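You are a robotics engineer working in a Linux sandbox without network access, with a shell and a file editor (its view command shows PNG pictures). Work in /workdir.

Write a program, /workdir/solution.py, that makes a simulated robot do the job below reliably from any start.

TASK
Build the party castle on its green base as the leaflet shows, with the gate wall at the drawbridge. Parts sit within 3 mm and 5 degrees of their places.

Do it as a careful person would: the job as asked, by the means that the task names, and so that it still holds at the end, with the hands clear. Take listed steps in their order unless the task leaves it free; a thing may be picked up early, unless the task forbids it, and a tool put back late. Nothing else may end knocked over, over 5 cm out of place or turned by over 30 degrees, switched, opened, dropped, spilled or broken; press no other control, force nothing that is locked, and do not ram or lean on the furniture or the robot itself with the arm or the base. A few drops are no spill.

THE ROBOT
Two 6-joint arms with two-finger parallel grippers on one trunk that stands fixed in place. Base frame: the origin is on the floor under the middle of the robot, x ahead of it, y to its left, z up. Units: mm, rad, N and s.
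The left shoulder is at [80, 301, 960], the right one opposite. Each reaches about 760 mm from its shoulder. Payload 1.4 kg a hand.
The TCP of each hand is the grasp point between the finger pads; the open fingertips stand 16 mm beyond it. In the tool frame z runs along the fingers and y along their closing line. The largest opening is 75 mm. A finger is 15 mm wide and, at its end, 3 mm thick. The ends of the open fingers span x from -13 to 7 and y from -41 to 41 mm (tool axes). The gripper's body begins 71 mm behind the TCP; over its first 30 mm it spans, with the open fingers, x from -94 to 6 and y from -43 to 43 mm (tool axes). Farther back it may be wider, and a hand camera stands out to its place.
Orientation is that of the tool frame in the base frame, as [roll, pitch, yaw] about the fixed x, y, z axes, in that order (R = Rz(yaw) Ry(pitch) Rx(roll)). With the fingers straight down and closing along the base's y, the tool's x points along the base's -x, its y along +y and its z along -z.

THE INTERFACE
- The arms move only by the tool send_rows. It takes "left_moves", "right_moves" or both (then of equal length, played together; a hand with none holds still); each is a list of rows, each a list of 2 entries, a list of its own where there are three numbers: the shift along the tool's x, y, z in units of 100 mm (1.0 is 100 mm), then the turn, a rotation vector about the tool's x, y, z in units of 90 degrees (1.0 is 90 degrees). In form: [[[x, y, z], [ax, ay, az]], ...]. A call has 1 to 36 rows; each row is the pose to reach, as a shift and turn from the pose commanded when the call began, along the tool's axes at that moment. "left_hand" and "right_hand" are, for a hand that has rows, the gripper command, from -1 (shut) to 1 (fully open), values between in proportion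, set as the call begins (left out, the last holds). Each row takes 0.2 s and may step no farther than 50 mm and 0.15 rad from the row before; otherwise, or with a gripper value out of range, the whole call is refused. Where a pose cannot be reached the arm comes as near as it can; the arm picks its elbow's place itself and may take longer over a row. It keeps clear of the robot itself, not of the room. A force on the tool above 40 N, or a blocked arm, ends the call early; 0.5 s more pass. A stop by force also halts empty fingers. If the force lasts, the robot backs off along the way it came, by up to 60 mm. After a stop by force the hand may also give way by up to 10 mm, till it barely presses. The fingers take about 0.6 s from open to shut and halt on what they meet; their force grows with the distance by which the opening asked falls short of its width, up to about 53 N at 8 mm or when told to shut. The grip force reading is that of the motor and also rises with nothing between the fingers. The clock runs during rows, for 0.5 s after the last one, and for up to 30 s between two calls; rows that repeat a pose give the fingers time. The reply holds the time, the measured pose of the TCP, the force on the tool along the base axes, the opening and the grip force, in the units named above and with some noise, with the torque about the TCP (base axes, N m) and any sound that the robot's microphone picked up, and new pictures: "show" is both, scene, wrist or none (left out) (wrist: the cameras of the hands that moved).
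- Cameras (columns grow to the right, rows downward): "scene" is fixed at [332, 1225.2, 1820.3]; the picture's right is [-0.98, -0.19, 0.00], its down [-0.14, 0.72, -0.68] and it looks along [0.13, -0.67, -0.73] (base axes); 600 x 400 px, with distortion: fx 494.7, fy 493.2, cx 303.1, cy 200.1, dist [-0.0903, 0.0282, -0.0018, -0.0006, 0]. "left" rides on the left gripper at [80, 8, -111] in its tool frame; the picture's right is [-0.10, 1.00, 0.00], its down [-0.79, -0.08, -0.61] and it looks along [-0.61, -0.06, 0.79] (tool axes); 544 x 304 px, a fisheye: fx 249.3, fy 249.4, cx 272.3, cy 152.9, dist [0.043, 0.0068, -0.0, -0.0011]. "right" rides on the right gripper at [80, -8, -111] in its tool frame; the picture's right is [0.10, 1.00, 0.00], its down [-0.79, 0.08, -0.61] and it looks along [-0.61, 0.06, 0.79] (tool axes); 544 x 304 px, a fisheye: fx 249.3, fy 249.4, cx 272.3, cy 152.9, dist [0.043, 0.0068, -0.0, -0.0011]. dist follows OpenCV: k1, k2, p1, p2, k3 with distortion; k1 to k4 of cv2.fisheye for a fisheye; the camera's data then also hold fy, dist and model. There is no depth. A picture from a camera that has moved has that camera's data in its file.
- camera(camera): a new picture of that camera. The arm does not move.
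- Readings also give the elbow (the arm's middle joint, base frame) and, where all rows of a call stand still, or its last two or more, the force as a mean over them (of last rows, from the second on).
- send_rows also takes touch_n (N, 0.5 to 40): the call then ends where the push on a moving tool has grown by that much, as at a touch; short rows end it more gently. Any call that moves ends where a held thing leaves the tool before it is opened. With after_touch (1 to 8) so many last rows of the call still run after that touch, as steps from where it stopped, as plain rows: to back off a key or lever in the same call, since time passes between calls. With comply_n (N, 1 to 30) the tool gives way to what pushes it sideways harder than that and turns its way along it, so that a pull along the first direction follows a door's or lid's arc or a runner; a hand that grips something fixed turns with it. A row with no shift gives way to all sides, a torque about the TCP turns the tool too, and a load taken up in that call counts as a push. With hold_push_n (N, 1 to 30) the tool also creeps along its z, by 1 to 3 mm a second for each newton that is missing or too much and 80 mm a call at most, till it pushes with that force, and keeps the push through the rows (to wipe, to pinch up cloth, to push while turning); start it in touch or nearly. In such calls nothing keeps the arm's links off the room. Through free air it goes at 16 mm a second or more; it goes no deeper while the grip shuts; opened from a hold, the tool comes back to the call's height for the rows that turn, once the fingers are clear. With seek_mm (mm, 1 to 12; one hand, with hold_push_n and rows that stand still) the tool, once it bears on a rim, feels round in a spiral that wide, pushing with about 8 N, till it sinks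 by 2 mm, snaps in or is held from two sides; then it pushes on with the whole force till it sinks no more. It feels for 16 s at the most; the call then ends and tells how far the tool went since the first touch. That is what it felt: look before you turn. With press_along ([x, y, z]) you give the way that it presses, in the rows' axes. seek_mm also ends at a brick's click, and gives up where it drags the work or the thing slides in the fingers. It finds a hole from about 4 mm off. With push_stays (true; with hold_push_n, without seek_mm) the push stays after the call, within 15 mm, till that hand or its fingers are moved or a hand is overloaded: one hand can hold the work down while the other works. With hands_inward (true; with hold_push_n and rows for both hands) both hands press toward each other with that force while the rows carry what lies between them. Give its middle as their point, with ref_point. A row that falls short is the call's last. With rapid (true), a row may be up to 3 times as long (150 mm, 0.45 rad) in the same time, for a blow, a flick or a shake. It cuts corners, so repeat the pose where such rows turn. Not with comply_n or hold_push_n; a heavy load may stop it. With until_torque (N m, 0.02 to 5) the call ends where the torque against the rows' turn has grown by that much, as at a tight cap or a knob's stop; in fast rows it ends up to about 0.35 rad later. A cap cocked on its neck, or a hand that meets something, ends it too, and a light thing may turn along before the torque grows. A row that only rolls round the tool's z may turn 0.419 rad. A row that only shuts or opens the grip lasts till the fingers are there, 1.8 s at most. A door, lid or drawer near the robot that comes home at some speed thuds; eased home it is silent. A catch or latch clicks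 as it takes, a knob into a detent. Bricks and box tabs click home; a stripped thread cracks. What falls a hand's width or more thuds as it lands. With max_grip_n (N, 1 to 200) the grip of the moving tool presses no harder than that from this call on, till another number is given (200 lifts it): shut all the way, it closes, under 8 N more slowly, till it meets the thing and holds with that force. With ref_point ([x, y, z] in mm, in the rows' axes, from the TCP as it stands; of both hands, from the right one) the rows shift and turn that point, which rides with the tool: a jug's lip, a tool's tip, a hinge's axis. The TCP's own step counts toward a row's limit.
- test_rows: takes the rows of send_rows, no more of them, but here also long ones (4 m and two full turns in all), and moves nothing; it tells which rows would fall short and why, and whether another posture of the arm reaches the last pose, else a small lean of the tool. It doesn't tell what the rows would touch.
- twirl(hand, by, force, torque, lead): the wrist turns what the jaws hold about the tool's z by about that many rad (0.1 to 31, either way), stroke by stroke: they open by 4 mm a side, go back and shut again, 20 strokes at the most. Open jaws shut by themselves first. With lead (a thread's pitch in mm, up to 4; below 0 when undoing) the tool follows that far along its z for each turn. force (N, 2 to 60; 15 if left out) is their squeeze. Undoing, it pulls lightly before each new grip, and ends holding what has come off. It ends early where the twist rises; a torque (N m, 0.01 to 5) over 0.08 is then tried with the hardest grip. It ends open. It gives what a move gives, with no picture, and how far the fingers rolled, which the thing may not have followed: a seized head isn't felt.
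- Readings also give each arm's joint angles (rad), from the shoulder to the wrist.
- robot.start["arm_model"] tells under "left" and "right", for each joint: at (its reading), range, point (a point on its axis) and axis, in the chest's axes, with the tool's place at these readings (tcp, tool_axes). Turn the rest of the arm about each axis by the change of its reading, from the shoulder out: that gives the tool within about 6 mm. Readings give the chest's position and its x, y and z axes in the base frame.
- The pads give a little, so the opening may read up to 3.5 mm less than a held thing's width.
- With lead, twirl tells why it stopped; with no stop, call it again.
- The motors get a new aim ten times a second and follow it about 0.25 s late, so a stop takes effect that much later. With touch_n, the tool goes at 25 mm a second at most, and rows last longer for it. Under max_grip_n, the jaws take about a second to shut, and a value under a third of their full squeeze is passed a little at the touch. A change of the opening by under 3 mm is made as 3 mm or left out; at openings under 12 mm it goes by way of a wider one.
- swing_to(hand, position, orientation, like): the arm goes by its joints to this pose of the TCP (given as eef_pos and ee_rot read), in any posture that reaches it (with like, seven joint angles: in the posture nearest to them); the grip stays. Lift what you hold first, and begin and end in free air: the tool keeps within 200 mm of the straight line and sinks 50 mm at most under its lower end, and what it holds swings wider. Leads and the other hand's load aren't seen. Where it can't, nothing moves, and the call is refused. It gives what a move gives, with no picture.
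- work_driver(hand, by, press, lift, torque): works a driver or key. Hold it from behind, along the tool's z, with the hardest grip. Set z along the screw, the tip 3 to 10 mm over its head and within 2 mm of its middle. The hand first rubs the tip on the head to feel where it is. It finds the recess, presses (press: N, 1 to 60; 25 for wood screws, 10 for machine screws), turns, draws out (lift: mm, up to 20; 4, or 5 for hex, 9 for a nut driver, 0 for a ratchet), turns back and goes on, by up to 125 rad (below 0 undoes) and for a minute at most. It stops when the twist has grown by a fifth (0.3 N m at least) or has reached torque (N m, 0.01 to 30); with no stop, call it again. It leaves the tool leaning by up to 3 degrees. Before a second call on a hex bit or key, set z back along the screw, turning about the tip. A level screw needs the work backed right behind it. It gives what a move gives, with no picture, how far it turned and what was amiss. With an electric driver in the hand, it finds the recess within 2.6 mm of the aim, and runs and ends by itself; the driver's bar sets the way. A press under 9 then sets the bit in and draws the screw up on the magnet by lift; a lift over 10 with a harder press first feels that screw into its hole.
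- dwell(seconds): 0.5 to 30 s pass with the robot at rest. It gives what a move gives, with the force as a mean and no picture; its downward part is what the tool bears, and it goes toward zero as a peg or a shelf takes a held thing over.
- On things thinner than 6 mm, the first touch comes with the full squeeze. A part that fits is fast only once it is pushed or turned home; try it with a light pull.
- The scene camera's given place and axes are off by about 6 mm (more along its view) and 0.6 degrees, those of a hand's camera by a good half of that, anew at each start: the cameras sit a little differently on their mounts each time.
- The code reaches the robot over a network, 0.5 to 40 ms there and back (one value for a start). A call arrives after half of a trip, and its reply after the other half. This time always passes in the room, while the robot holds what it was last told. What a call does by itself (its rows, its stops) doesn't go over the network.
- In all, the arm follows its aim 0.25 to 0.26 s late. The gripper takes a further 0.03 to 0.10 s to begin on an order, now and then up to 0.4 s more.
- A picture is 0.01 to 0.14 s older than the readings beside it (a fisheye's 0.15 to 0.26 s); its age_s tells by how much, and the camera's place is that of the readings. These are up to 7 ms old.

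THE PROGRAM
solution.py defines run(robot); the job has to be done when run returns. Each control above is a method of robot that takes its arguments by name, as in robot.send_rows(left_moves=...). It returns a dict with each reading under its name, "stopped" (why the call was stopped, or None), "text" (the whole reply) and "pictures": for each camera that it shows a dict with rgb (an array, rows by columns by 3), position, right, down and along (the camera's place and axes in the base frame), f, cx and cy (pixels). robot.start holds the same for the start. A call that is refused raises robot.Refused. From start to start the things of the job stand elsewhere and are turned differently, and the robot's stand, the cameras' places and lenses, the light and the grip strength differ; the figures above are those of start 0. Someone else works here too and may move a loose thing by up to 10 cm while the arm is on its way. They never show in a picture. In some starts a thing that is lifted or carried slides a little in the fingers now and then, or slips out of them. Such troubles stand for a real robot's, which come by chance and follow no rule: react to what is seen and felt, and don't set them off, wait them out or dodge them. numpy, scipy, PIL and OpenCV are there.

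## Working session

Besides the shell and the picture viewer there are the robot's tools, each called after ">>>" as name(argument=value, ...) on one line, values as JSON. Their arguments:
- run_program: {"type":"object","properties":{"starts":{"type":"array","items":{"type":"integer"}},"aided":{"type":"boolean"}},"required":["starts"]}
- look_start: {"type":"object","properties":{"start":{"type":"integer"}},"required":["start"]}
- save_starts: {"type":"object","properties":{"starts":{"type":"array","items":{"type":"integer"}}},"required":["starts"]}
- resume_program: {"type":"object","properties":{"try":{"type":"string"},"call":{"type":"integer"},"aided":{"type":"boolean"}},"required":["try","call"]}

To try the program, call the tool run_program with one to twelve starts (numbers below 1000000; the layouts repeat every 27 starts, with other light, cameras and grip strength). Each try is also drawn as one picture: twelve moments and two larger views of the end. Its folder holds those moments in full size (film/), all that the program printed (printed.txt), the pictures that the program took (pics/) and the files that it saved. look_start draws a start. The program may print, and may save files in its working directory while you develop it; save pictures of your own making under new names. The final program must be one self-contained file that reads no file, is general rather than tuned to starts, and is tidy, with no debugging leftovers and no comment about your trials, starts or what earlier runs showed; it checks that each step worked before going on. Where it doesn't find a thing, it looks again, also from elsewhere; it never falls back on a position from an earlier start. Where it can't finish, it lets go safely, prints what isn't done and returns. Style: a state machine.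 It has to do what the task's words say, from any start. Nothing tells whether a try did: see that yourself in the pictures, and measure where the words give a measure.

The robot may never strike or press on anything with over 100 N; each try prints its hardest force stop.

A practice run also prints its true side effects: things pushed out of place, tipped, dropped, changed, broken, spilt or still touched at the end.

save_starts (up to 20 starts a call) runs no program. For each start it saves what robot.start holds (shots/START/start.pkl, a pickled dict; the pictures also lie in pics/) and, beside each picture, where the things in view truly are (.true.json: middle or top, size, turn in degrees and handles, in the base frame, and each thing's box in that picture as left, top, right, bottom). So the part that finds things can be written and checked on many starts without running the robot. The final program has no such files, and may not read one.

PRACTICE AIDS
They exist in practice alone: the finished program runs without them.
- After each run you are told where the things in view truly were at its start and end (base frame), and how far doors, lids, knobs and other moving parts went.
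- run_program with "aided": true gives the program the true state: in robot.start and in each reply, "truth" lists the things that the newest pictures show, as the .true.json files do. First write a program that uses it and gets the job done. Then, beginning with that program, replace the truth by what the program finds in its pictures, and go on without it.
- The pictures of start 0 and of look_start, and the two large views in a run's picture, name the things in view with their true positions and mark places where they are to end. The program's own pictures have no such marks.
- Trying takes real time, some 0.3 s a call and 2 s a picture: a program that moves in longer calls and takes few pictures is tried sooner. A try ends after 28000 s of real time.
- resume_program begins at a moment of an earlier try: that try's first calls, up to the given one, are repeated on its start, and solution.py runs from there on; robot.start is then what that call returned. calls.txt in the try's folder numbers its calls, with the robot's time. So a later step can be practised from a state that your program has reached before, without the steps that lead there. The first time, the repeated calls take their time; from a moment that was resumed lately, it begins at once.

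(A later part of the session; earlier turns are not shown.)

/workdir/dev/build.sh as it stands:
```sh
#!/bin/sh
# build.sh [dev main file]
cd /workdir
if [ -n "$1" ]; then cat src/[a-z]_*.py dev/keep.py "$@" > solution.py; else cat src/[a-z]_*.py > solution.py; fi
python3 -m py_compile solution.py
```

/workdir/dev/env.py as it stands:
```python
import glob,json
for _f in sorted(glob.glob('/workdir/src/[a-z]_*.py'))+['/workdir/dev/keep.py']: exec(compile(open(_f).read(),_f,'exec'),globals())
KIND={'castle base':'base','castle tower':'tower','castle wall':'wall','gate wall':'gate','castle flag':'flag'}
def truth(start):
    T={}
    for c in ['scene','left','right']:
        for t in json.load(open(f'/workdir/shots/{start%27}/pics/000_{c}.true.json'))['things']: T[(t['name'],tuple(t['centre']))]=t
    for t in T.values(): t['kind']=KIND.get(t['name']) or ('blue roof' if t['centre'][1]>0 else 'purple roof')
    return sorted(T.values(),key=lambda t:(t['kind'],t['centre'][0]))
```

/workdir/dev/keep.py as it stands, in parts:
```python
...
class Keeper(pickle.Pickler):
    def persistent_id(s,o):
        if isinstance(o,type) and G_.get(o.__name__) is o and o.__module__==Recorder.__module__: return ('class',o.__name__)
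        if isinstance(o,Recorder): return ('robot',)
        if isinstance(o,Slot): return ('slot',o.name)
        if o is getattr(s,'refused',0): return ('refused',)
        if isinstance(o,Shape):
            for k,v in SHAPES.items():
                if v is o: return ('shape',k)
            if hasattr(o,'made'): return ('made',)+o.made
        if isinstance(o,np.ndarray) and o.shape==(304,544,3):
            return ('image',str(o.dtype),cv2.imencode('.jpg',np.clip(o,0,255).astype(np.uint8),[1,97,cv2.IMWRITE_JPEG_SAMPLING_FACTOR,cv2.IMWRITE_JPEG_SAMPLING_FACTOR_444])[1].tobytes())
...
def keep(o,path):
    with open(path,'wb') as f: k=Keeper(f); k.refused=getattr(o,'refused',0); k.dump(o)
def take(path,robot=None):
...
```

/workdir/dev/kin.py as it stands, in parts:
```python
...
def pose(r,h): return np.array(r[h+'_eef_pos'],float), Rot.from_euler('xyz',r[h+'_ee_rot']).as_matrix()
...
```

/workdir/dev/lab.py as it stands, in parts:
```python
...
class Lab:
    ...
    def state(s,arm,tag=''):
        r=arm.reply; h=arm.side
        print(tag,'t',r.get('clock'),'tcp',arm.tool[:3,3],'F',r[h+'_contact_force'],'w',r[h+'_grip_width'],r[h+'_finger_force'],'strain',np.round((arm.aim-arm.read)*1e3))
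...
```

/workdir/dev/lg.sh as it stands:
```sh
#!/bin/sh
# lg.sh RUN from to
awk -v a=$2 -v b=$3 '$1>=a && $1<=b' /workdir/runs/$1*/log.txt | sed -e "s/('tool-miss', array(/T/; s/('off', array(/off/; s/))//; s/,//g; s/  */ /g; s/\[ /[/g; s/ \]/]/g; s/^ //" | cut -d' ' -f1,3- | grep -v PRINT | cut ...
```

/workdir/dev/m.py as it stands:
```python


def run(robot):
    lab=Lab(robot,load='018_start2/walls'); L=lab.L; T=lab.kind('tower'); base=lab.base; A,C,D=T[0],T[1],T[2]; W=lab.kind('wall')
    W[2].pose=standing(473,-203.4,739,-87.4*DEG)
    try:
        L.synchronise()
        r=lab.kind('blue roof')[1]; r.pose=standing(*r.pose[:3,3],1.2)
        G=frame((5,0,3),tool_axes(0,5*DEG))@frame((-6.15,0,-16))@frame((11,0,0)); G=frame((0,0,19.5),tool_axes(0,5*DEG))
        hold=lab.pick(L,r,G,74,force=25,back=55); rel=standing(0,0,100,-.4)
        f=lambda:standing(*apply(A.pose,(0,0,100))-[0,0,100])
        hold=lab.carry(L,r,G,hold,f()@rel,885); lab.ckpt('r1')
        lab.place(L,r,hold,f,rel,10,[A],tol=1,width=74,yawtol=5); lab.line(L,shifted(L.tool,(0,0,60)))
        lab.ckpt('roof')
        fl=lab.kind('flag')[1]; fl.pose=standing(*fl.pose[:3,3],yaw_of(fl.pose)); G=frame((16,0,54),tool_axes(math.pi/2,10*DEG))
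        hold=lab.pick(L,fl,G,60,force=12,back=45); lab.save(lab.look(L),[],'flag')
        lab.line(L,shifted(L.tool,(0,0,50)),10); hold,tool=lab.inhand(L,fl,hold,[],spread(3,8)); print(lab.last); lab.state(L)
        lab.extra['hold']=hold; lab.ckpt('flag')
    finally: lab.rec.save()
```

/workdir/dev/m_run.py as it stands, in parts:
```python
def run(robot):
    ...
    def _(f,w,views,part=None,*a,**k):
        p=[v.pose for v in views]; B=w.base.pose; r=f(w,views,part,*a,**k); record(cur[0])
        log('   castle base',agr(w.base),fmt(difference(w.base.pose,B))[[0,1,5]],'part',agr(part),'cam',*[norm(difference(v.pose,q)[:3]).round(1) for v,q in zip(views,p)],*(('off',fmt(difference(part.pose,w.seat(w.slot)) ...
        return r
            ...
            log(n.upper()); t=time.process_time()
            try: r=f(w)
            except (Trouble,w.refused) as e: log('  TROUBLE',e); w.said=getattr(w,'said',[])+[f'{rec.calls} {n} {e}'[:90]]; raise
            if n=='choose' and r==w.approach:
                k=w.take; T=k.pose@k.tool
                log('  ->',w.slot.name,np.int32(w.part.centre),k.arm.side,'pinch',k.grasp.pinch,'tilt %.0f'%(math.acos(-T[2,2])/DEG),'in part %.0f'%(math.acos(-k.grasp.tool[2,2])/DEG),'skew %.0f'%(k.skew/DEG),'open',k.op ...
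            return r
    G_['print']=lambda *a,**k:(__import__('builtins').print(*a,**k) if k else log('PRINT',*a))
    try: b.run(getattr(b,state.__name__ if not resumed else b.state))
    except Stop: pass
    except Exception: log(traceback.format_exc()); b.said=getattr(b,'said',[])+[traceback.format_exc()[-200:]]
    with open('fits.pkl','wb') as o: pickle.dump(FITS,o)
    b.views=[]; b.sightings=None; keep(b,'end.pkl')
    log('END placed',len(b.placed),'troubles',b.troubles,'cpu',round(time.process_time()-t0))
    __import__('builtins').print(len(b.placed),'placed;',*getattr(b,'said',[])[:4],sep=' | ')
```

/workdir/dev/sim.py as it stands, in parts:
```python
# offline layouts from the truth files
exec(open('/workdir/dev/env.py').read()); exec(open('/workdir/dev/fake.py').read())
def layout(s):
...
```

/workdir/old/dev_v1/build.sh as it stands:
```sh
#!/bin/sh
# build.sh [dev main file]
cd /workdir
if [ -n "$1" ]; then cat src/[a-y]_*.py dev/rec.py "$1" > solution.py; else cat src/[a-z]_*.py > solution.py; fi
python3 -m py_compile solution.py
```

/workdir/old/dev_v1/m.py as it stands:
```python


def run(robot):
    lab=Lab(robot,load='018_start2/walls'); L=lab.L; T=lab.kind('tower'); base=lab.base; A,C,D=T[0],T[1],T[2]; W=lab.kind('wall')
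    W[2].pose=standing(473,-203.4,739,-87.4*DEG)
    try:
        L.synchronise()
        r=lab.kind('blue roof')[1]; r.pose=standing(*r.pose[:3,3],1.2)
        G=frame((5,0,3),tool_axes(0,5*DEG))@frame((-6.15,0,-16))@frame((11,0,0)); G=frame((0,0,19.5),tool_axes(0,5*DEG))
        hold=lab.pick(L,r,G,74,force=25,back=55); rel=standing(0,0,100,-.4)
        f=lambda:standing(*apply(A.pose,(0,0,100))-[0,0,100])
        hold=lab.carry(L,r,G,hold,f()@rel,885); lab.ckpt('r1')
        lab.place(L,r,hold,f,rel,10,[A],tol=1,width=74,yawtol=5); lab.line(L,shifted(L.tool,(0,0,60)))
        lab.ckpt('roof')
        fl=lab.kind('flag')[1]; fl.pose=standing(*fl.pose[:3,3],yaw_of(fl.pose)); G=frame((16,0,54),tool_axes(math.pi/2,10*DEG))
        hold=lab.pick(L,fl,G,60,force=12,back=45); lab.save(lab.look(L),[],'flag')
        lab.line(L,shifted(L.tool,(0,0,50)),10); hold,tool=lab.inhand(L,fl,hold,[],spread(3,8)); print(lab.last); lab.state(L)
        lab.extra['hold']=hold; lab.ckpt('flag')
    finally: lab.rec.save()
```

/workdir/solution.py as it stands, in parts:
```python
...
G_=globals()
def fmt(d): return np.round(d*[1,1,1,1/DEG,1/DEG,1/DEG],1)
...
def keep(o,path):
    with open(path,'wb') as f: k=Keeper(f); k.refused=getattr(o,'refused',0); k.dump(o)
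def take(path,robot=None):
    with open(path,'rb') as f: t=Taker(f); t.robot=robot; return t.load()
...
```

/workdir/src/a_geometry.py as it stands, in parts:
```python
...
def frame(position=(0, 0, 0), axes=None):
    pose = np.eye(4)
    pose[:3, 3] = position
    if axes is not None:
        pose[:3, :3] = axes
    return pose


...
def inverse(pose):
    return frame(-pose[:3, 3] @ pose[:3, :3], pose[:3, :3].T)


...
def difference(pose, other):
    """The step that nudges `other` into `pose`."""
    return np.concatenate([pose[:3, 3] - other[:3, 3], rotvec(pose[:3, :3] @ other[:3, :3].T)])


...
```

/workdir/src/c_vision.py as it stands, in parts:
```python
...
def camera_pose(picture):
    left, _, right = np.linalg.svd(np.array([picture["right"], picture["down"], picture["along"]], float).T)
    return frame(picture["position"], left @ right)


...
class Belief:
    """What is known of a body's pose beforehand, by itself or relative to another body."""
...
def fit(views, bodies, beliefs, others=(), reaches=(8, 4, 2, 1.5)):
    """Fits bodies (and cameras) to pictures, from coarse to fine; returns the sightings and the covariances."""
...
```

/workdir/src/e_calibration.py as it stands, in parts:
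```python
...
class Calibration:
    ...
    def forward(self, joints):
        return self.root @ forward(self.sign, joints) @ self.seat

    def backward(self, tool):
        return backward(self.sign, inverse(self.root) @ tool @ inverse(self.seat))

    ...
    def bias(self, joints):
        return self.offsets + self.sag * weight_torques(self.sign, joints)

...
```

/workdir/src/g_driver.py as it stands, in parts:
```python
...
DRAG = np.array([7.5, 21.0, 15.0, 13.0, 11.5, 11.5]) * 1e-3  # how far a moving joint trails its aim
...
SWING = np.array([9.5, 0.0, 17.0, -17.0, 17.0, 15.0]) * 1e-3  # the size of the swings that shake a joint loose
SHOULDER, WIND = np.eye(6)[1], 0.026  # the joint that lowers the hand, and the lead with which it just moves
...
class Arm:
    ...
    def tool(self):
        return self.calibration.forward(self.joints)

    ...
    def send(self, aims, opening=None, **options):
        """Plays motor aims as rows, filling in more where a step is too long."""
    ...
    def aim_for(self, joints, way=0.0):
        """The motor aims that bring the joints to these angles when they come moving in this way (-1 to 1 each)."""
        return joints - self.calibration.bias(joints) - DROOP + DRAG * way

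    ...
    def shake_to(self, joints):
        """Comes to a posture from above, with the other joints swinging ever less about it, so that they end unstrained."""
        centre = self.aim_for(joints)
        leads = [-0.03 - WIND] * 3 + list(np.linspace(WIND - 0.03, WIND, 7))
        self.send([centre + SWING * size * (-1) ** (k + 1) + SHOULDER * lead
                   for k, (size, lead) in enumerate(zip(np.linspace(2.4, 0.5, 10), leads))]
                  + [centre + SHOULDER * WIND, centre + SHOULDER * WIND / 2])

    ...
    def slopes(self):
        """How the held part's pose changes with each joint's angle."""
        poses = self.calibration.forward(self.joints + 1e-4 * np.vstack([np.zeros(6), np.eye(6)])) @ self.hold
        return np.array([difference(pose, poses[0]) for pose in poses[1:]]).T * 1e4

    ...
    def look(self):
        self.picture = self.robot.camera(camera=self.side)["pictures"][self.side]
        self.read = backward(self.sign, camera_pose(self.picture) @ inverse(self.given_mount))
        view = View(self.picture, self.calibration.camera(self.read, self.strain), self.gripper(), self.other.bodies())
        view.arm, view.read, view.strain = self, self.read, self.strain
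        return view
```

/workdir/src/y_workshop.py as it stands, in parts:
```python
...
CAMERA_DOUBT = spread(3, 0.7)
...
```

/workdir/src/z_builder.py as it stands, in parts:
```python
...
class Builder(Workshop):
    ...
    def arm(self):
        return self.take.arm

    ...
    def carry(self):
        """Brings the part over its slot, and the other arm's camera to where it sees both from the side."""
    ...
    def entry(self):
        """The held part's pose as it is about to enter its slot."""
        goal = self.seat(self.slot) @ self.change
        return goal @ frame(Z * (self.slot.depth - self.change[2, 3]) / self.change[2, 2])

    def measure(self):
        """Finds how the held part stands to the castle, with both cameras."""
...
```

View /workdir/viz/a.png

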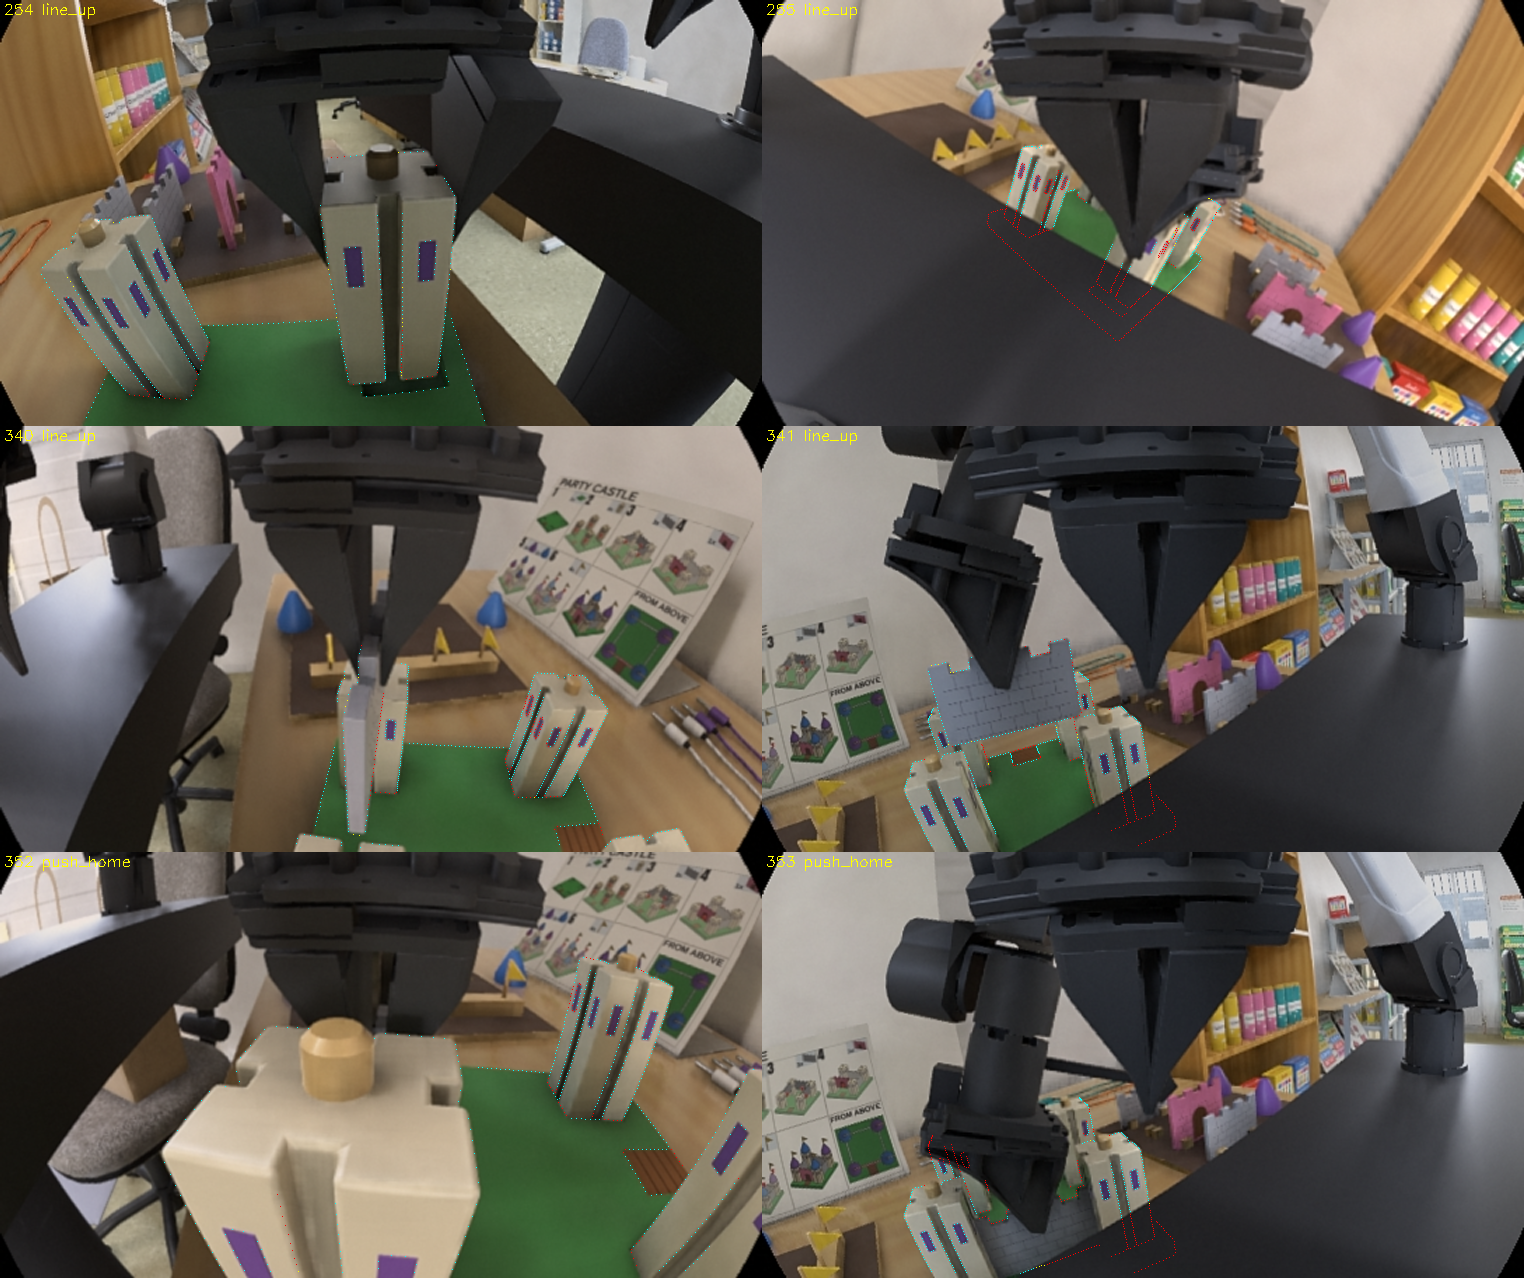

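```bash
cd /workdir && dev/lg.sh 023_start23 408 422; echo; dev/lg.sh 023_start23 545 592 | grep -v castle; echo;  dev/lg.sh 023_start23 820 840; echo; dev/lg.sh 023_start23 885 960 | grep -v "^9[2-4]"
```

```text
409 castle base 58:73/59:89 [0. -0.5 -0.] part 33:47/74:81 cam 1.6 1.7 off [0.4 -0.5 0.3 -0.1 -0. -0.2]
409 CHOOSE
409 -> back wall [336 -200 770] left pinch [14. 0. 49.] tilt 30 in part 30 skew 0 open 32.0 rest None cpu 1
409 APPROACH
413 confirm wall True [0.6 0.9 1.4 0.1 0.3 0.] 108:114 
414 GRASP
416 confirm wall True [-4.3 -1.5 -1.5 0.6 3.5 -0.] 118:123 T[-0.8 21. 54.6 0.1 -3.4 0.2]
418 confirm wall True [-2.1 -1.2 0.9 1.9 2.5 -0.9] 57:102 T[1.8 5.3 29.9 -2.9 -3.4 1.1]
418 TROUBLE a straight move is out of reach
418 RECOVER
420 CHOOSE
420 -> back wall [333 -203 770] left pinch [0. 0. 49.] tilt 27 in part 30 skew 4 open 38.0 rest None cpu 1
420 APPROACH
422 confirm wall True [4.7 3.3 0. -1. -5.8 0.6] 102:109 

545 shake_to F [-1.4 -0.9 -0.2]
547 miss [-0.07 -1.9 0.26 0.12 -0.1] h 11.3 hold [-1.6 1.1 2.4 -0.6 -1.2 -0.6]
550 miss [0.51 -1.07 -0.05 -0.24 -0.11] h 11.4 hold [-1.7 1.1 2.9 -0.5 -0.9 -0.6]
553 miss [-1.4 -0.94 -0.11 0.03 -0.01] h 11.4 hold [-1.5 1.1 2. -0.6 -0.9 -0.6]
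556 miss [-0.56 0.67 0.19 -0.16 0.05] h 11.7 hold [-1.6 1. 2.2 -0.6 -0.9 -0.6]
557 dip F [-0.1 -1.2 -0.2]
560 shake_to F [-3.3 -1.3 -1.5]
562 miss [0.27 -1.63 -0.37 -0.05 -0.17] h 13.0 hold [-1.6 1.1 2.3 -0.6 -0.7 -0.5]
565 miss [-0.03 -0.13 0.37 0.04 0.08] h 12.8 hold [-1.2 1. 1.8 -0.6 -1. -0.7]
566 dip F [-1.6 -1.2 0.5]
569 shake_to F [0.8 -1.2 1.3]
571 miss [-0.32 -1.09 0.05 0.05 0.04] h 15.4 hold [-1.7 1. 2. -0.6 -1. -0.6]
572 dip F [1.1 0.9 2.]
575 shake_to F [-0.3 -0.2 0.8]
577 miss [0.19 -0.49 -0.05 -0.16 -0.1] h 15.5 hold [-1.6 1.1 1.8 -0.6 -1. -0.6]
578 dip F [-0.8 0.3 -0.1]
581 shake_to F [-0.7 -1.1 0.7]
583 miss [-2.44 -0.36 -0.06 0.15 0.02] h 15.5 hold [-1.7 1.1 1.8 -0.7 -0.9 -0.6]
586 miss [-0.31 1.43 0.24 -0.37 0.13] h 15.2 hold [-1.5 1.1 1.8 -0.7 -0.8 -0.6]
589 miss [1.42 -0.68 0.18 -0.28 0.17] h 14.9 hold [-1.4 1. 1.7 -0.7 -0.7 -0.6]
590 TROUBLE the gate doesn't go in
590 RECOVER
592 confirm gate True [3. -6.4 2.2 -1. -0.4 0.7] 85:87 
592 CARRY

820 LINE_UP
821 shake_to F [-6.3 2.4 -2.2]
823 castle base 74:101/64:92 [-0.4 -0.3 -0.] part 52:84/29:31 cam 1.3 0.7
823 miss [-2.34 0.51 -2.25 -0.41 0.04] h 12.6 hold [-0.7 -0. 0.6 0.1 0.2 0.2]
826 castle base 52:79/69:92 [-0.2 -0.4 -0.1] part 43:83/30:31 cam 1.8 0.8
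826 miss [-0. 0.91 -2.89 -2.08 4.48] h 13.0 hold [-1.1 -0.2 0.9 0.3 -2.2 0.1]
827 dip F [-5.2 2. -0.2]
829 castle base 73:93/68:92 [-0.2 -0.1 0.] part 43:83/29:32 cam 1.2 0.9
829 PUSH_HOME
832 castle base 98:117/67:93 [-0.2 -0.2 -0.] part 41:83/29:30 cam 1.7 1.1 off [-0.5 -0.7 2.2 -0.9 -0.9 -0.]
835 castle base 101:119/69:94 [-0.1 -0.1 0.] part 45:83/28:30 cam 1.4 1.0 off [-0.5 -0.7 2.5 0. -0.8 -0.2]
838 castle base 97:119/74:93 [0. 0.1 0.] part 42:83/25:32 cam 1.0 1.0 off [-0.5 -0.9 1.7 -0.6 -1.1 -0.2]
838 TROUBLE the back left roof sticks
838 RECOVER
840 confirm blue roof True [0.3 -0.9 -1.6 2.6 0.2 -0.2] 47:83 
840 CARRY

889 trim F [4.7 1.2 -3.3]
890 confirm flag True [-0.4 -0.3 -0.3 0. -0.1 0.] 43:74 T[-2.9 0.3 -0.3 -0.3 0.3 0.1]
896 trim F [3.9 0.9 -2.5]
897 grip 0 -> 3.9 F [4.9 1.2 0.]
899 grip 0 -> 3.9 F [0.1 -0.2 -2.4]
900 confirm flag True [-0.1 -0.1 -0.3 -1.2 0.1 0.1] 49:62 
900 CARRY
904 LINE_UP
905 shake_to F [-11.6 5.1 -3.5]
907 castle base 0:0/50:65 [-0.1 0.7 -0.1] part 25:58/77:95 cam 2.6 2.6
907 miss [-2.52 -0.23 5.82 2.57 0.34] h 14.3 hold [1.2 -0.2 -0.2 -0.1 4.9 -0.1]
908 shake_to F [2.3 -1. 1.8]
910 castle base 0:0/57:66 [-0.8 0.6 0.1] part 29:58/68:84 cam 2.5 2.8
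910 miss [-0.1 -0.79 -0.67 -0.05 -0.05] h 18.9 hold [2.1 -0.3 0. 0.2 4.6 -0.1]
913 castle base 0:0/58:67 [-0.3 0.7 0.1] part 26:58/72:86 cam 1.6 2.3
913 miss [0.41 -0.94 -0.41 -0.1 0.02] h 19.0 hold [2.3 -0.3 -0.4 0.4 4.4 -0.]
916 castle base 0:0/57:67 [-0.3 0.2 0.] part 22:58/70:82 cam 2.6 2.4
916 miss [0.77 1.2 0. -0.1 -0.3] h 18.1 hold [2.4 -0.3 -0.5 0.5 4.6 0.1]
919 castle base 0:0/57:66 [-0.3 -0.1 0.1] part 23:58/67:80 cam 3.1 2.7
919 miss [-1.6 1.56 0.64 0.5 -0.58] h 17.7 hold [2. -0.3 -1. 0.7 5. 0.3]
950 TROUBLE the back right flag doesn't go in
950 RECOVER
952 confirm flag True [-1.3 2.7 -0.3 -5.2 -1.7 -0.4] 31:59 
952 CARRY
958 LINE_UP
959 shake_to F [-3.9 2.3 -0.4]
```

```bash
cd /workdir && python3 dev/ov.py 023_start23 555 556 825 826 909 910 -s 1.5
```

```text
(no output)
```

View /workdir/viz/a.png

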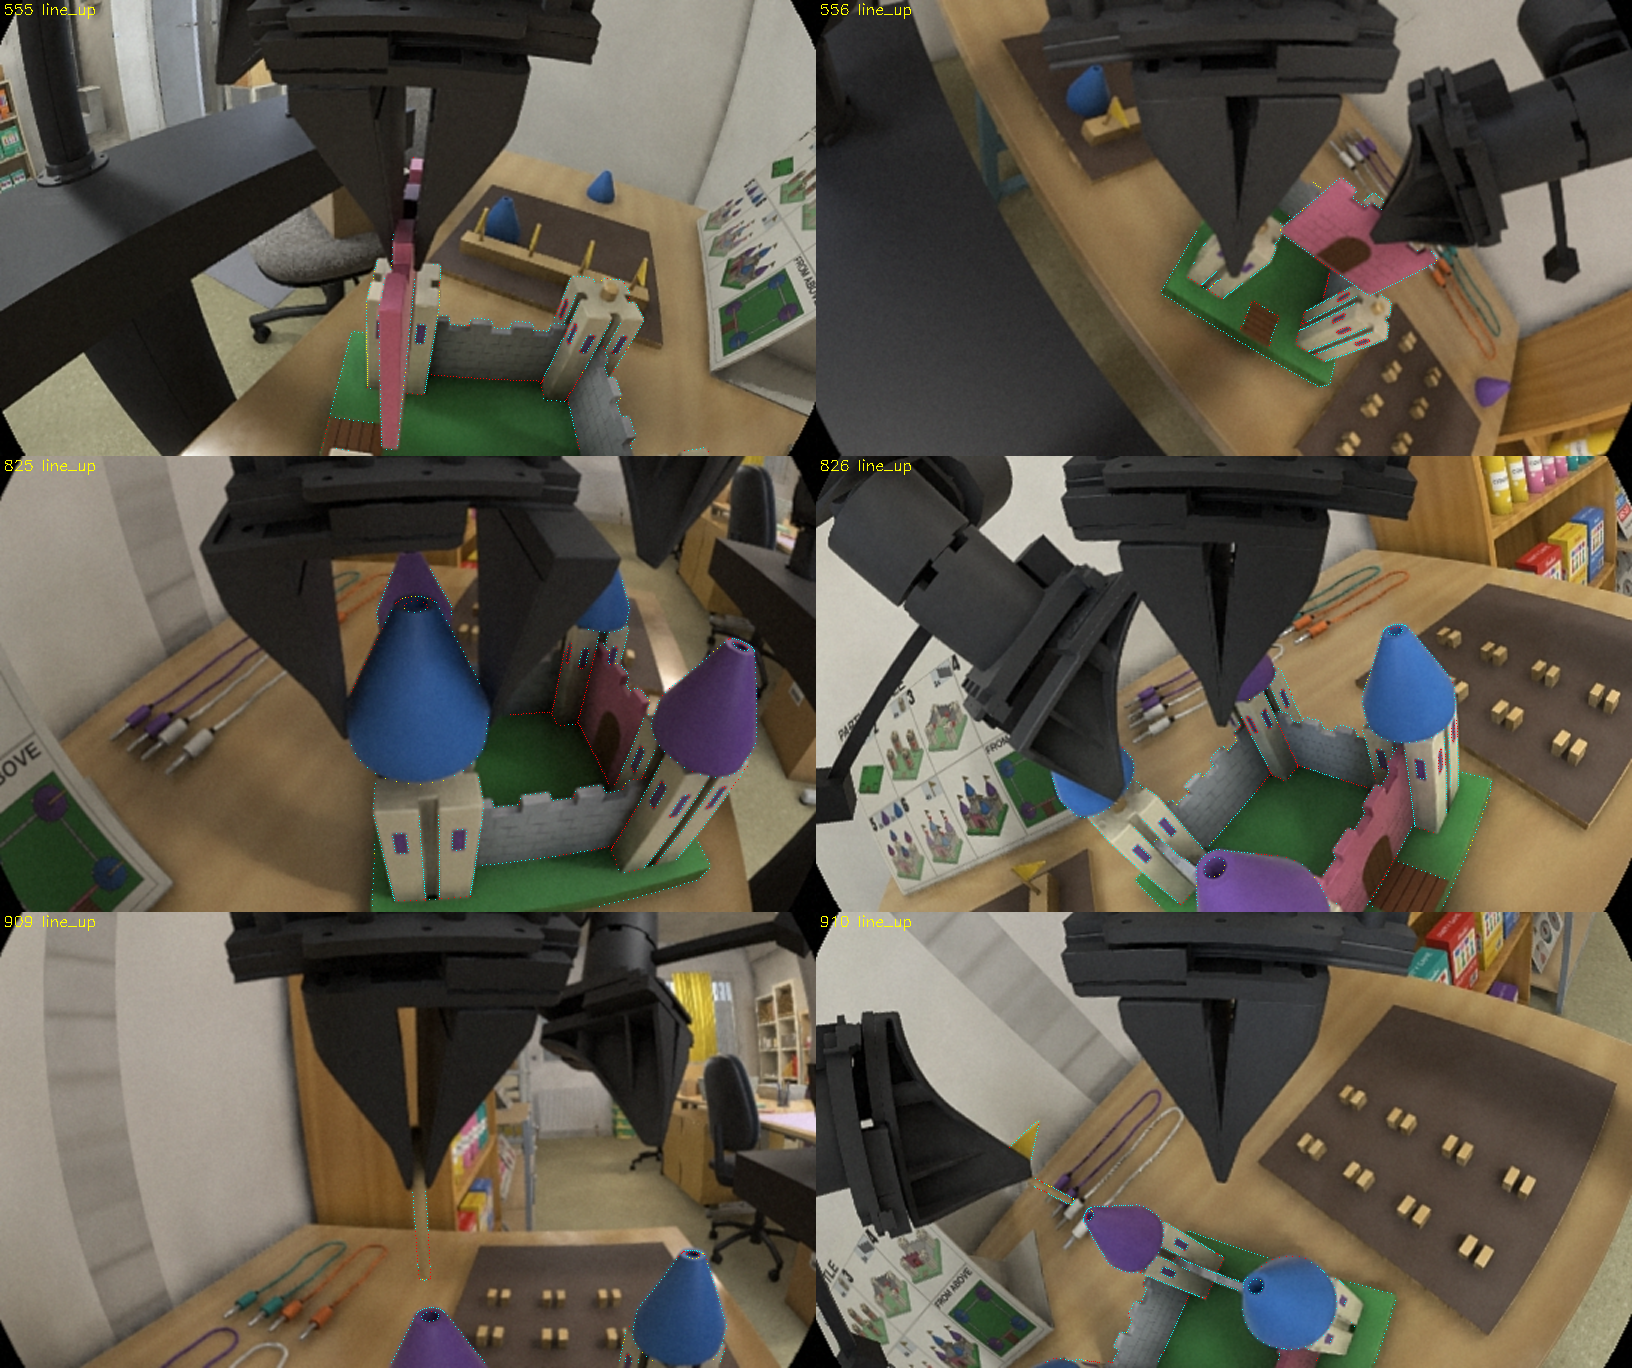

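```bash
cd /workdir && ls runs/023_start23/ | grep ck | tr '\n' ' '; python3 - <<'E'
s=open('dev/m_run.py').read()
s=s.replace("    try: b.run(getattr(b,state.__name__ if not resumed else b.state))","    try: experiment(b) if 'experiment' in G_ else b.run(getattr(b,state.__name__ if not resumed else b.state))")
s=s.replace("if part and cur[0]!='line_up' else ()","if part and (cur[0]!='line_up' or part.pose[2,3]<w.entry()[2,3]+5) else ()")
open('dev/m_run.py','w').write(s)
E
cat > dev/x1.py <<'E'
def experiment(b):
    b.carry(); a=b.arm; q=a.joints-SHOULDER*.04; a.shake_to(q); c=a.aim_for(q); r0=a.read.copy(); D=[]
    def go(aim,rows=2,pic=False):
        a.send([aim]*rows); P=None
        if pic: b.measure(); P=difference(b.part.pose,a.tool@a.hold)
        D.append((aim-c,a.read-r0,P,a.joints))
    light=np.array([1,0,0,1,1,1.])
    for k in list(range(0,24,2))+list(range(24,-24,-2))+list(range(-24,1,2)): go(c+light*k*1e-3,pic=k%6==0)
    for k in list(range(0,30,2))+list(range(30,-30,-2)): go(c+np.eye(6)[2]*k*1e-3)
    keep(D,'D.pkl')
E
cat dev/x1.py dev/m_run.py > /tmp/m.py; dev/build.sh /tmp/m.py; dev/lg.sh 023_start23 536 545 | grep CARRY
```

```text
ck_1010.pkl ck_1012.pkl ck_1057.pkl ck_120.pkl ck_152.pkl ck_174.pkl ck_215.pkl ck_230.pkl ck_259.pkl ck_294.pkl ck_320.pkl ck_339.pkl ck_362.pkl ck_377.pkl ck_409.pkl ck_418.pkl ck_420.pkl ck_453.pkl ck_506.pkl ck_528.pkl ck_590.pkl ck_592.pkl ck_620.pkl ck_655.pkl ck_678.pkl ck_708.pkl ck_728.pkl ck_763.pkl ck_792.pkl ck_816.pkl ck_838.pkl ck_840.pkl ck_865.pkl ck_900.pkl ck_950.pkl ck_952.pkl ck_98.pkl 
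```

```bash
cd /workdir && echo "parts=99 troubles=5 views=1 resume=/workdir/runs/023_start23/ck_528.pkl" > dev/options.txt
```

```text
(no output)
```

>>> resume_program(try="023_start23", call=528)

```text
start 23: the program ran to its end; ended at 811 s after 133 calls; force stops 0; side effects: castle wall3 is still touched; picture: runs/024_start23/film.png
truly, at the start (base frame, mm): castle base middle [427.0, 34.0, 739.0], turned -67.0 degrees; castle tower middle [414.0, 454.0, 794.0], turned -34.0 degrees; castle wall middle [461.0, -205.0, 770.0], turned -90.0 degrees; tower roof middle [482.0, 598.0, 757.0], turned 142.0 degrees; castle flag middle [337.0, 263.0, 769.0], turned -90.0 degrees; castle tower middle [471.0, 342.0, 794.0], turned -30.0 degrees; castle wall middle [337.0, -205.0, 770.0], turned -90.0 degrees; tower roof middle [347.0, -325.0, 766.0], turned -52.0 degrees; castle flag middle [399.0, 263.0, 769.0], turned -90.0 degrees; castle tower middle [566.0, 384.0, 794.0], turned 52.0 degrees; castle wall middle [523.0, -205.0, 770.0], turned -90.0 degrees; tower roof middle [632.0, -382.0, 757.0], turned 60.0 degrees; castle flag middle [461.0, 263.0, 769.0], turned -90.0 degrees; castle tower middle [370.0, 590.0, 785.0], turned -4.0 degrees; gate wall middle [399.0, -205.0, 778.0], turned -90.0 degrees; tower roof middle [348.0, 335.0, 766.0], turned -118.0 degrees
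truly, at the end (base frame, mm): castle base middle [427.0, 34.0, 739.0], turned -67.0 degrees; castle tower middle [395.0, -56.0, 795.0], turned -67.0 degrees; castle wall middle [404.0, 100.0, 779.0], turned -157.0 degrees; tower roof middle [482.0, 598.0, 757.0], turned 142.0 degrees; castle flag middle [337.0, 263.0, 769.0], turned -90.0 degrees; castle tower middle [340.0, 72.0, 795.0], turned -67.0 degrees; castle wall middle [495.0, 65.0, 779.0], turned -67.0 degrees; tower roof middle [347.0, -325.0, 766.0], turned -52.0 degrees; castle flag middle [399.0, 263.0, 769.0], turned -90.0 degrees; castle tower middle [468.0, 128.0, 795.0], turned 23.0 degrees; castle wall middle [458.0, -28.0, 779.0], turned -157.0 degrees; tower roof middle [632.0, -382.0, 757.0], turned 60.0 degrees; castle flag middle [461.0, 263.0, 769.0], turned -90.0 degrees; castle tower middle [523.0, -1.0, 795.0], turned -67.0 degrees; gate wall middle [367.0, 14.0, 907.0], turned -68.0 degrees; tower roof middle [348.0, 335.0, 766.0], turned -118.0 degrees
7 | placed; | 418 grasp a straight move is out of reach
```

```bash
cd /workdir; ls -d runs/024*; python3 - <<'E'
exec(open('/workdir/dev/env.py').read())
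D=take(glob.glob('runs/024*/D.pkl')[0])
for a,r,P,j in D[:49]:
    print('%3.0f'%(a[0]*1e3),np.round(r*1e3,1),'' if P is None else fmt(P))
print([(round(a[2]*1e3),round(r[2]*1e3,1)) for a,r,P,j in D[49:]].__repr__().replace('np.float64',''))
E
```

```text
runs/024_start23Traceback (most recent call last):
  File "<stdin>", line 2, in <module>
  File "/workdir/dev/keep.py", line 48, in take
    with open(path,'rb') as f: t=Taker(f); t.robot=robot; return t.load()
                                                                 ~~~~~~^^
TypeError: 'type' object cannot be interpreted as an integer
```

```bash
cd /workdir && python3 - <<'E'
exec(open('/workdir/dev/env.py').read())
class R: Refused=0
D=take(glob.glob('runs/024*/D.pkl')[0],R)
for a,r,P,j in D[:49]:
    print('%3.0f'%(a[0]*1e3),np.round(r*1e3,1),'' if P is None else fmt(P))
print([(round(a[2]*1e3),round(float(r[2]*1e3),1)) for a,r,P,j in D[49:]])
E
sed -i "s/k.refused=getattr(o,'refused',0)/k.refused=getattr(o,'refused',k)/; s/getattr(s,'refused',0)/s.refused/" dev/keep.py
```

```text
  0 [ 0.7 -9.1 12.7 -5.4 -0.2  1.2] [ 1.2 -0.8  0.6 -0.1 -0.2 -0.4]
  2 [-0.8 -0.5  0.1  0.2 -2.1 -1.6] 
  4 [-0.6 -0.9  0.7 -0.  -2.1 -1.4] 
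  6 [ 4.9 -9.  13.  -5.8  1.1  1.5] [ 1.2 -0.2  1.  -0.1 -0.2 -0.4]
  8 [ 4.4  0.2 -0.7  0.3  0.1  0.5] 
 10 [ 5.4 -0.2 -1.1  3.1  0.5  9.1] 
 12 [ 8.2 -9.4 12.7 -2.2  1.6  9.9] [ 1.6  0.1  0.6  0.  -0.2 -0.3]
 14 [ 7.8 -1.1 -0.5 10.4  0.   9.2] 
 16 [ 8.  -1.4 -0.3 10.5  0.   9.4] 
 18 [15.4 -9.6 11.6  5.8 11.4 12. ] [ 1.5  0.5  0.5  0.1 -0.2 -0.3]
 20 [16.3 -1.4 -0.8 15.4 12.3 18.7] 
 22 [17.4 -2.2  0.6 14.2 12.6 18.1] 
 24 [ 20.1 -10.4  13.1   9.2  13.6  19.4] [ 1.7  0.8  0.4  0.2 -0.2 -0.3]
 22 [19.2 -2.1 -0.5 14.8 12.7 19. ] 
 20 [19.4 -1.4 -1.7 15.6 13.7 19.1] 
 18 [19.5 -9.6 11.5 10.2 13.8 18.9] [ 1.9  0.6  0.8  0.1 -0.2 -0.3]
 16 [18.5 -1.9 -0.5 16.9 12.9 18.5] 
 14 [17.9 -1.9 -0.4 16.6 11.9 18.1] 
 12 [18.8 -9.8 11.7 11.7 13.1 18.8] [ 2.4  0.1  1.   0.2 -0.1 -0.3]
 10 [17.6 -1.2 -1.9 17.5 11.9 17.7] 
  8 [14.5 -0.8 -2.8 15.6 10.6 17.4] 
  6 [15.1 -9.8 11.1  7.5 12.6 18.8] [ 1.3  1.1  0.9  0.2 -0.1 -0.2]
  4 [14.  -0.5 -3.2 13.9 11.3 17.5] 
  2 [14.1 -2.2 -0.4 10.9 12.1 18.2] 
  0 [ 13.9 -10.4  11.6   5.   12.7  18.5] [ 1.4  1.2  0.9  0.3 -0.1 -0.1]
 -2 [12.6 -0.6 -3.6 11.8 12.4 17. ] 
 -4 [ 5.7 -0.6 -3.9 11.4  8.3  6. ] 
 -6 [ 7.3 -9.9 10.   4.7  9.3  8.6] [ 1.5  1.   0.7  0.2 -0.2 -0.2]
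 -8 [ 2.5 -0.6 -3.7  9.2  6.9  7.3] 
-10 [ 2.7 -0.4 -4.9 -1.5  8.   7.4] 
-12 [ 1.5 -9.5  9.5 -8.3  7.7  8.2] [ 1.3  1.   0.9  0.2 -0.3 -0.2]
-14 [-3.2 -0.2 -5.3 -2.5  5.  -0.5] 
-16 [-5.6  0.4 -5.8 -1.9  2.5 -4.9] 
-18 [-4.8 -9.3  8.7 -9.7  2.7 -2.7] [ 1.4  1.   0.9  0.2 -0.2 -0.2]
-20 [-6.6 -0.2 -5.7 -5.8  1.9 -4.4] 
-22 [-12.8  -0.5  -5.6  -6.9  -9.5 -11.3] 
-24 [-11.8  -9.    7.4 -11.8  -7.5  -9.7] [ 1.5  1.1  1.   0.1 -0.2 -0.2]
-22 [-12.4   0.3  -7.1  -8.9  -7.5 -10.1] 
-20 [-12.4   0.3  -7.1  -8.9  -7.5 -10.1] 
-18 [-11.4  -9.7   8.4 -16.2  -7.5  -9.5] [ 1.6  1.1  0.7  0.1 -0.3 -0.3]
-16 [-11.9  -0.1  -6.9  -8.9  -7.4  -9.6] 
-14 [-11.8  -0.5  -5.9  -9.6  -7.4  -9.4] 
-12 [ -9.5  -9.2   7.3 -15.4  -7.5  -8.8] [ 1.6  1.1  0.7  0.  -0.2 -0.3]
-10 [ -9.1  -0.5  -7.1  -8.3  -8.5 -10.7] 
 -8 [ -8.9   0.2  -8.5  -6.9  -8.8 -12.6] 
 -6 [ -6.4 -10.8   8.8 -16.   -6.6  -8.5] [ 2.   0.7  0.6 -0.1 -0.2 -0.3]
 -4 [ -8.4  -0.2  -7.9  -7.3  -8.7 -12.1] 
 -2 [ -7.8  -0.4  -7.7  -7.6  -8.6 -11.4] 
  0 [ -1.5 -10.7   9.  -16.3  -5.1  -0.4] [ 1.9  0.7  0.7 -0.1 -0.3 -0.4]
[(0, -5.4), (2, -4.9), (4, -5.5), (6, -4.9), (8, -5.0), (10, -4.4), (12, -1.7), (14, -1.3), (16, 5.0), (18, 5.4), (20, 6.3), (22, 8.0), (24, 8.9), (26, 9.3), (28, 15.2), (30, 15.6), (28, 15.6), (26, 15.3), (24, 15.3), (22, 13.5), (20, 13.8), (18, 13.3), (16, 13.3), (14, 12.6), (12, 12.1), (10, 11.3), (8, 15.5), (6, 10.4), (4, 10.8), (2, 10.0), (0, 11.5), (-2, 10.2), (-4, 9.4), (-6, 1.4), (-8, 1.7), (-10, 2.8), (-12, 1.0), (-14, 1.4), (-16, 0.0), (-18, -2.9), (-20, -4.0), (-22, -5.2), (-24, -14.5), (-26, -15.9), (-28, -15.4)]
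```

```bash
cd /workdir && cat > dev/x1.py <<'E'
def experiment(b):
    b.carry(); a=b.arm; q=a.joints-SHOULDER*.04; a.shake_to(q); c0=a.aim.copy(); D=[]; rng=np.random.default_rng(0)
    light=np.array([1,0,0,1,1,1.]); S=SWING*light; sg=np.sign(S)
    pats={'A':[S*x*(-1)**(k+1) for k,x in enumerate(np.linspace(2,.5,8))]+[0*S]*2,
      'B':[S*x*(-1)**(k+1) for k,x in enumerate(np.linspace(1.9,.6,22))]+[0*S]*2,
      'C':[sg*(DRAG*x+y*1e-3) for x,y in[(-1,-25),(-1,-25),(-1,-25),(0,-25),(1,-22),(1,-14),(1,-7),(1,0),(1,0),(1,0),(.3,0)]],
      'D':[sg*(DRAG*x+y*1e-3) for x,y in[(-1,-20),(-1,-20),(-1,-20),(1,0),(1,0),(1,0),(.3,0)]]}
    for name,p in pats.items():
        for k in range(12):
            c=c0+light*rng.uniform(-6,6,6)*1e-3; a.send([c+x for x in p]); r=a.read.copy(); v=a.look(); rep=b.arm.robot.last
            pose0=v.pose; B=b.base.pose; b.part.pose=v.pose@inverse(a.calibration.mount)@a.hold
            fit([v],[b.base,*b.placed.values()],[Belief(v,CAMERA_DOUBT)],[b.part],(10,5,2.5,1.5))
            D.append((name,c-c0,r,a.read,v.pose@inverse(a.calibration.mount)@a.hold,a.calibration.forward(a.read+a.calibration.bias(a.read))@a.hold,{k:x for k,x in rep.items() if k.startswith(a.side)},camera_pose(a.picture)))
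    keep((D,a.given_mount,a.slopes()),'D.pkl')
E
cat dev/x1.py dev/m_run.py > /tmp/m.py; dev/build.sh /tmp/m.py
```

```text
(no output)
```

>>> resume_program(try="023_start23", call=528)

```text
start 23: the program ran to its end; ended at 872 s after 101 calls; force stops 0; side effects: castle wall3 is still touched; picture: runs/025_start23/film.png
truly, at the start (base frame, mm): castle base middle [427.0, 34.0, 739.0], turned -67.0 degrees; castle tower middle [414.0, 454.0, 794.0], turned -34.0 degrees; castle wall middle [461.0, -205.0, 770.0], turned -90.0 degrees; tower roof middle [482.0, 598.0, 757.0], turned 142.0 degrees; castle flag middle [337.0, 263.0, 769.0], turned -90.0 degrees; castle tower middle [471.0, 342.0, 794.0], turned -30.0 degrees; castle wall middle [337.0, -205.0, 770.0], turned -90.0 degrees; tower roof middle [347.0, -325.0, 766.0], turned -52.0 degrees; castle flag middle [399.0, 263.0, 769.0], turned -90.0 degrees; castle tower middle [566.0, 384.0, 794.0], turned 52.0 degrees; castle wall middle [523.0, -205.0, 770.0], turned -90.0 degrees; tower roof middle [632.0, -382.0, 757.0], turned 60.0 degrees; castle flag middle [461.0, 263.0, 769.0], turned -90.0 degrees; castle tower middle [370.0, 590.0, 785.0], turned -4.0 degrees; gate wall middle [399.0, -205.0, 778.0], turned -90.0 degrees; tower roof middle [348.0, 335.0, 766.0], turned -118.0 degrees
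truly, at the end (base frame, mm): castle base middle [427.0, 34.0, 739.0], turned -67.0 degrees; castle tower middle [395.0, -56.0, 795.0], turned -67.0 degrees; castle wall middle [404.0, 100.0, 779.0], turned -157.0 degrees; tower roof middle [482.0, 598.0, 757.0], turned 142.0 degrees; castle flag middle [337.0, 263.0, 769.0], turned -90.0 degrees; castle tower middle [340.0, 72.0, 795.0], turned -67.0 degrees; castle wall middle [495.0, 65.0, 779.0], turned -67.0 degrees; tower roof middle [347.0, -325.0, 766.0], turned -52.0 degrees; castle flag middle [399.0, 263.0, 769.0], turned -90.0 degrees; castle tower middle [468.0, 128.0, 795.0], turned 23.0 degrees; castle wall middle [458.0, -28.0, 779.0], turned -157.0 degrees; tower roof middle [632.0, -382.0, 757.0], turned 60.0 degrees; castle flag middle [461.0, 263.0, 769.0], turned -90.0 degrees; castle tower middle [523.0, -1.0, 795.0], turned -67.0 degrees; gate wall middle [364.0, 13.0, 901.0], turned -67.0 degrees; tower roof middle [348.0, 335.0, 766.0], turned -118.0 degrees
7 | placed; | 418 grasp a straight move is out of reach
```

```bash
cd /workdir; python3 - <<'E'
exec(open('/workdir/dev/env.py').read())
D,M,J=take(glob.glob('runs/025*/D.pkl')[0])
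print(D[0][6].keys()); print(M)
for n in 'ABCD':
    d=[x for x in D if x[0]==n]
    e=np.array([x[3]-D[0][3]-x[1] for x in d])*1e3; v=np.array([difference(x[4],x[5]) for x in d]); t=np.array([difference(x[4],D[0][4])-J@x[1] for x in d])
    print(n,'read-centre sd',e.std(0),'vision-read',v.mean(0)[:3],v.std(0)[:3],'total sd',fmt(t.std(0)),t.std(0)[:3])
for x in D[:2]:
    r=x[6]
    if 'right_eef_pos' in r: print(inverse(frame(r['right_eef_pos'],Rotation.from_euler('xyz',r['right_ee_rot']).as_matrix()))@x[7],r['right_eef_pos'],r['right_ee_rot'],r['right_joint angles'],x[2])
E
```

```text
dict_keys([])
[[   0.1    -0.79   -0.61   80.72]
 [   1.      0.08    0.06   -9.19]
 [  -0.     -0.61    0.79 -111.17]
 [   0.      0.      0.      1.  ]]
A read-centre sd [1.28 0.49 1.2  3.08 1.31 1.5 ] vision-read [ 0.97 -2.14  1.08] [0.34 0.34 0.16] total sd [1.  0.7 0.1 0.1 0.2 0.1] [1.   0.67 0.12]
B read-centre sd [1.36 0.83 1.37 1.71 1.35 1.25] vision-read [ 0.9  -2.    1.01] [0.55 0.49 0.09] total sd [1.  0.6 0.3 0.1 0.1 0.1] [0.97 0.63 0.34]
C read-centre sd [1.23 0.78 1.26 3.98 1.7  2.83] vision-read [ 1.41 -2.46  1.  ] [0.2  0.25 0.15] total sd [1.  0.8 0.1 0.2 0.2 0.1] [0.98 0.79 0.14]
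D read-centre sd [0.99 0.64 5.85 5.29 1.26 2.33] vision-read [ 1.25 -2.36  1.  ] [0.26 0.28 0.22] total sd [1.5 1.7 1.4 0.3 0.3 0.1] [1.48 1.7  1.43]
```

```bash
cd /workdir && python3 - <<'E'
exec(open('/workdir/dev/env.py').read())
A=[];B=[];C=[]
for s in range(27):
    st=pickle.load(open(f'shots/{s}/start.pkl','rb')); h='right'
    T=frame(st[h+'_eef_pos'],Rotation.from_euler('xyz',st[h+'_ee_rot']).as_matrix()); cam=camera_pose(st['pictures'][h])
    j=np.array(st[h+'_joint angles']); q=backward(-1,T)
    if s<3: print(j,q.round(3),st['chest position'],st['pictures'][h]['position'],st['pictures'][h].get('age_s'),list(st['pictures'][h]))
    qq=np.array([j[0],j[1],j[3],j[4],j[5],j[6]])
    A.append((inverse(T)@cam)[:3,3]); C.append(q-qq); B.append((inverse(forward(-1,qq))@cam)[:3,3])
for X_ in(A,B): print(np.mean(X_,0),np.std(X_,0))
print(np.mean(C,0)*1e3,np.std(C,0)*1e3)
E
```

```text
[-0.15  0.15  0.    1.81  1.2   1.58 -0.14] [-0.15  0.15  1.81  1.2   1.58 -0.14] [0.1, -0.4, 959.9] [ 237.  -354.4 1057.1] 0.201 ['position', 'right', 'down', 'along', 'f', 'cx', 'cy', 'fy', 'dist', 'model', 'age_s', 'rgb']
[-0.17  0.14  0.    1.81  1.2   1.58 -0.16] [-0.17  0.14  1.81  1.2   1.58 -0.16] [-0.1, -0.0, 960.2] [ 235.2 -358.4 1058.7] 0.227 ['position', 'right', 'down', 'along', 'f', 'cx', 'cy', 'fy', 'dist', 'model', 'age_s', 'rgb']
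[-0.15  0.14  0.    1.81  1.2   1.58 -0.14] [-0.15  0.14  1.81  1.2   1.58 -0.14] [-0.2, -0.0, 960.0] [ 237.9 -354.  1057.5] 0.248 ['position', 'right', 'down', 'along', 'f', 'cx', 'cy', 'fy', 'dist', 'model', 'age_s', 'rgb']
[  80.26   -7.97 -111.13] [0.66 0.67 0.15]
[  80.22   -8.01 -111.08] [0.75 0.65 0.18]
[-0.15  0.18 -0.04 -0.07 -0.31 -0.17] [0.6  0.79 0.84 0.85 0.9  0.7 ]
```

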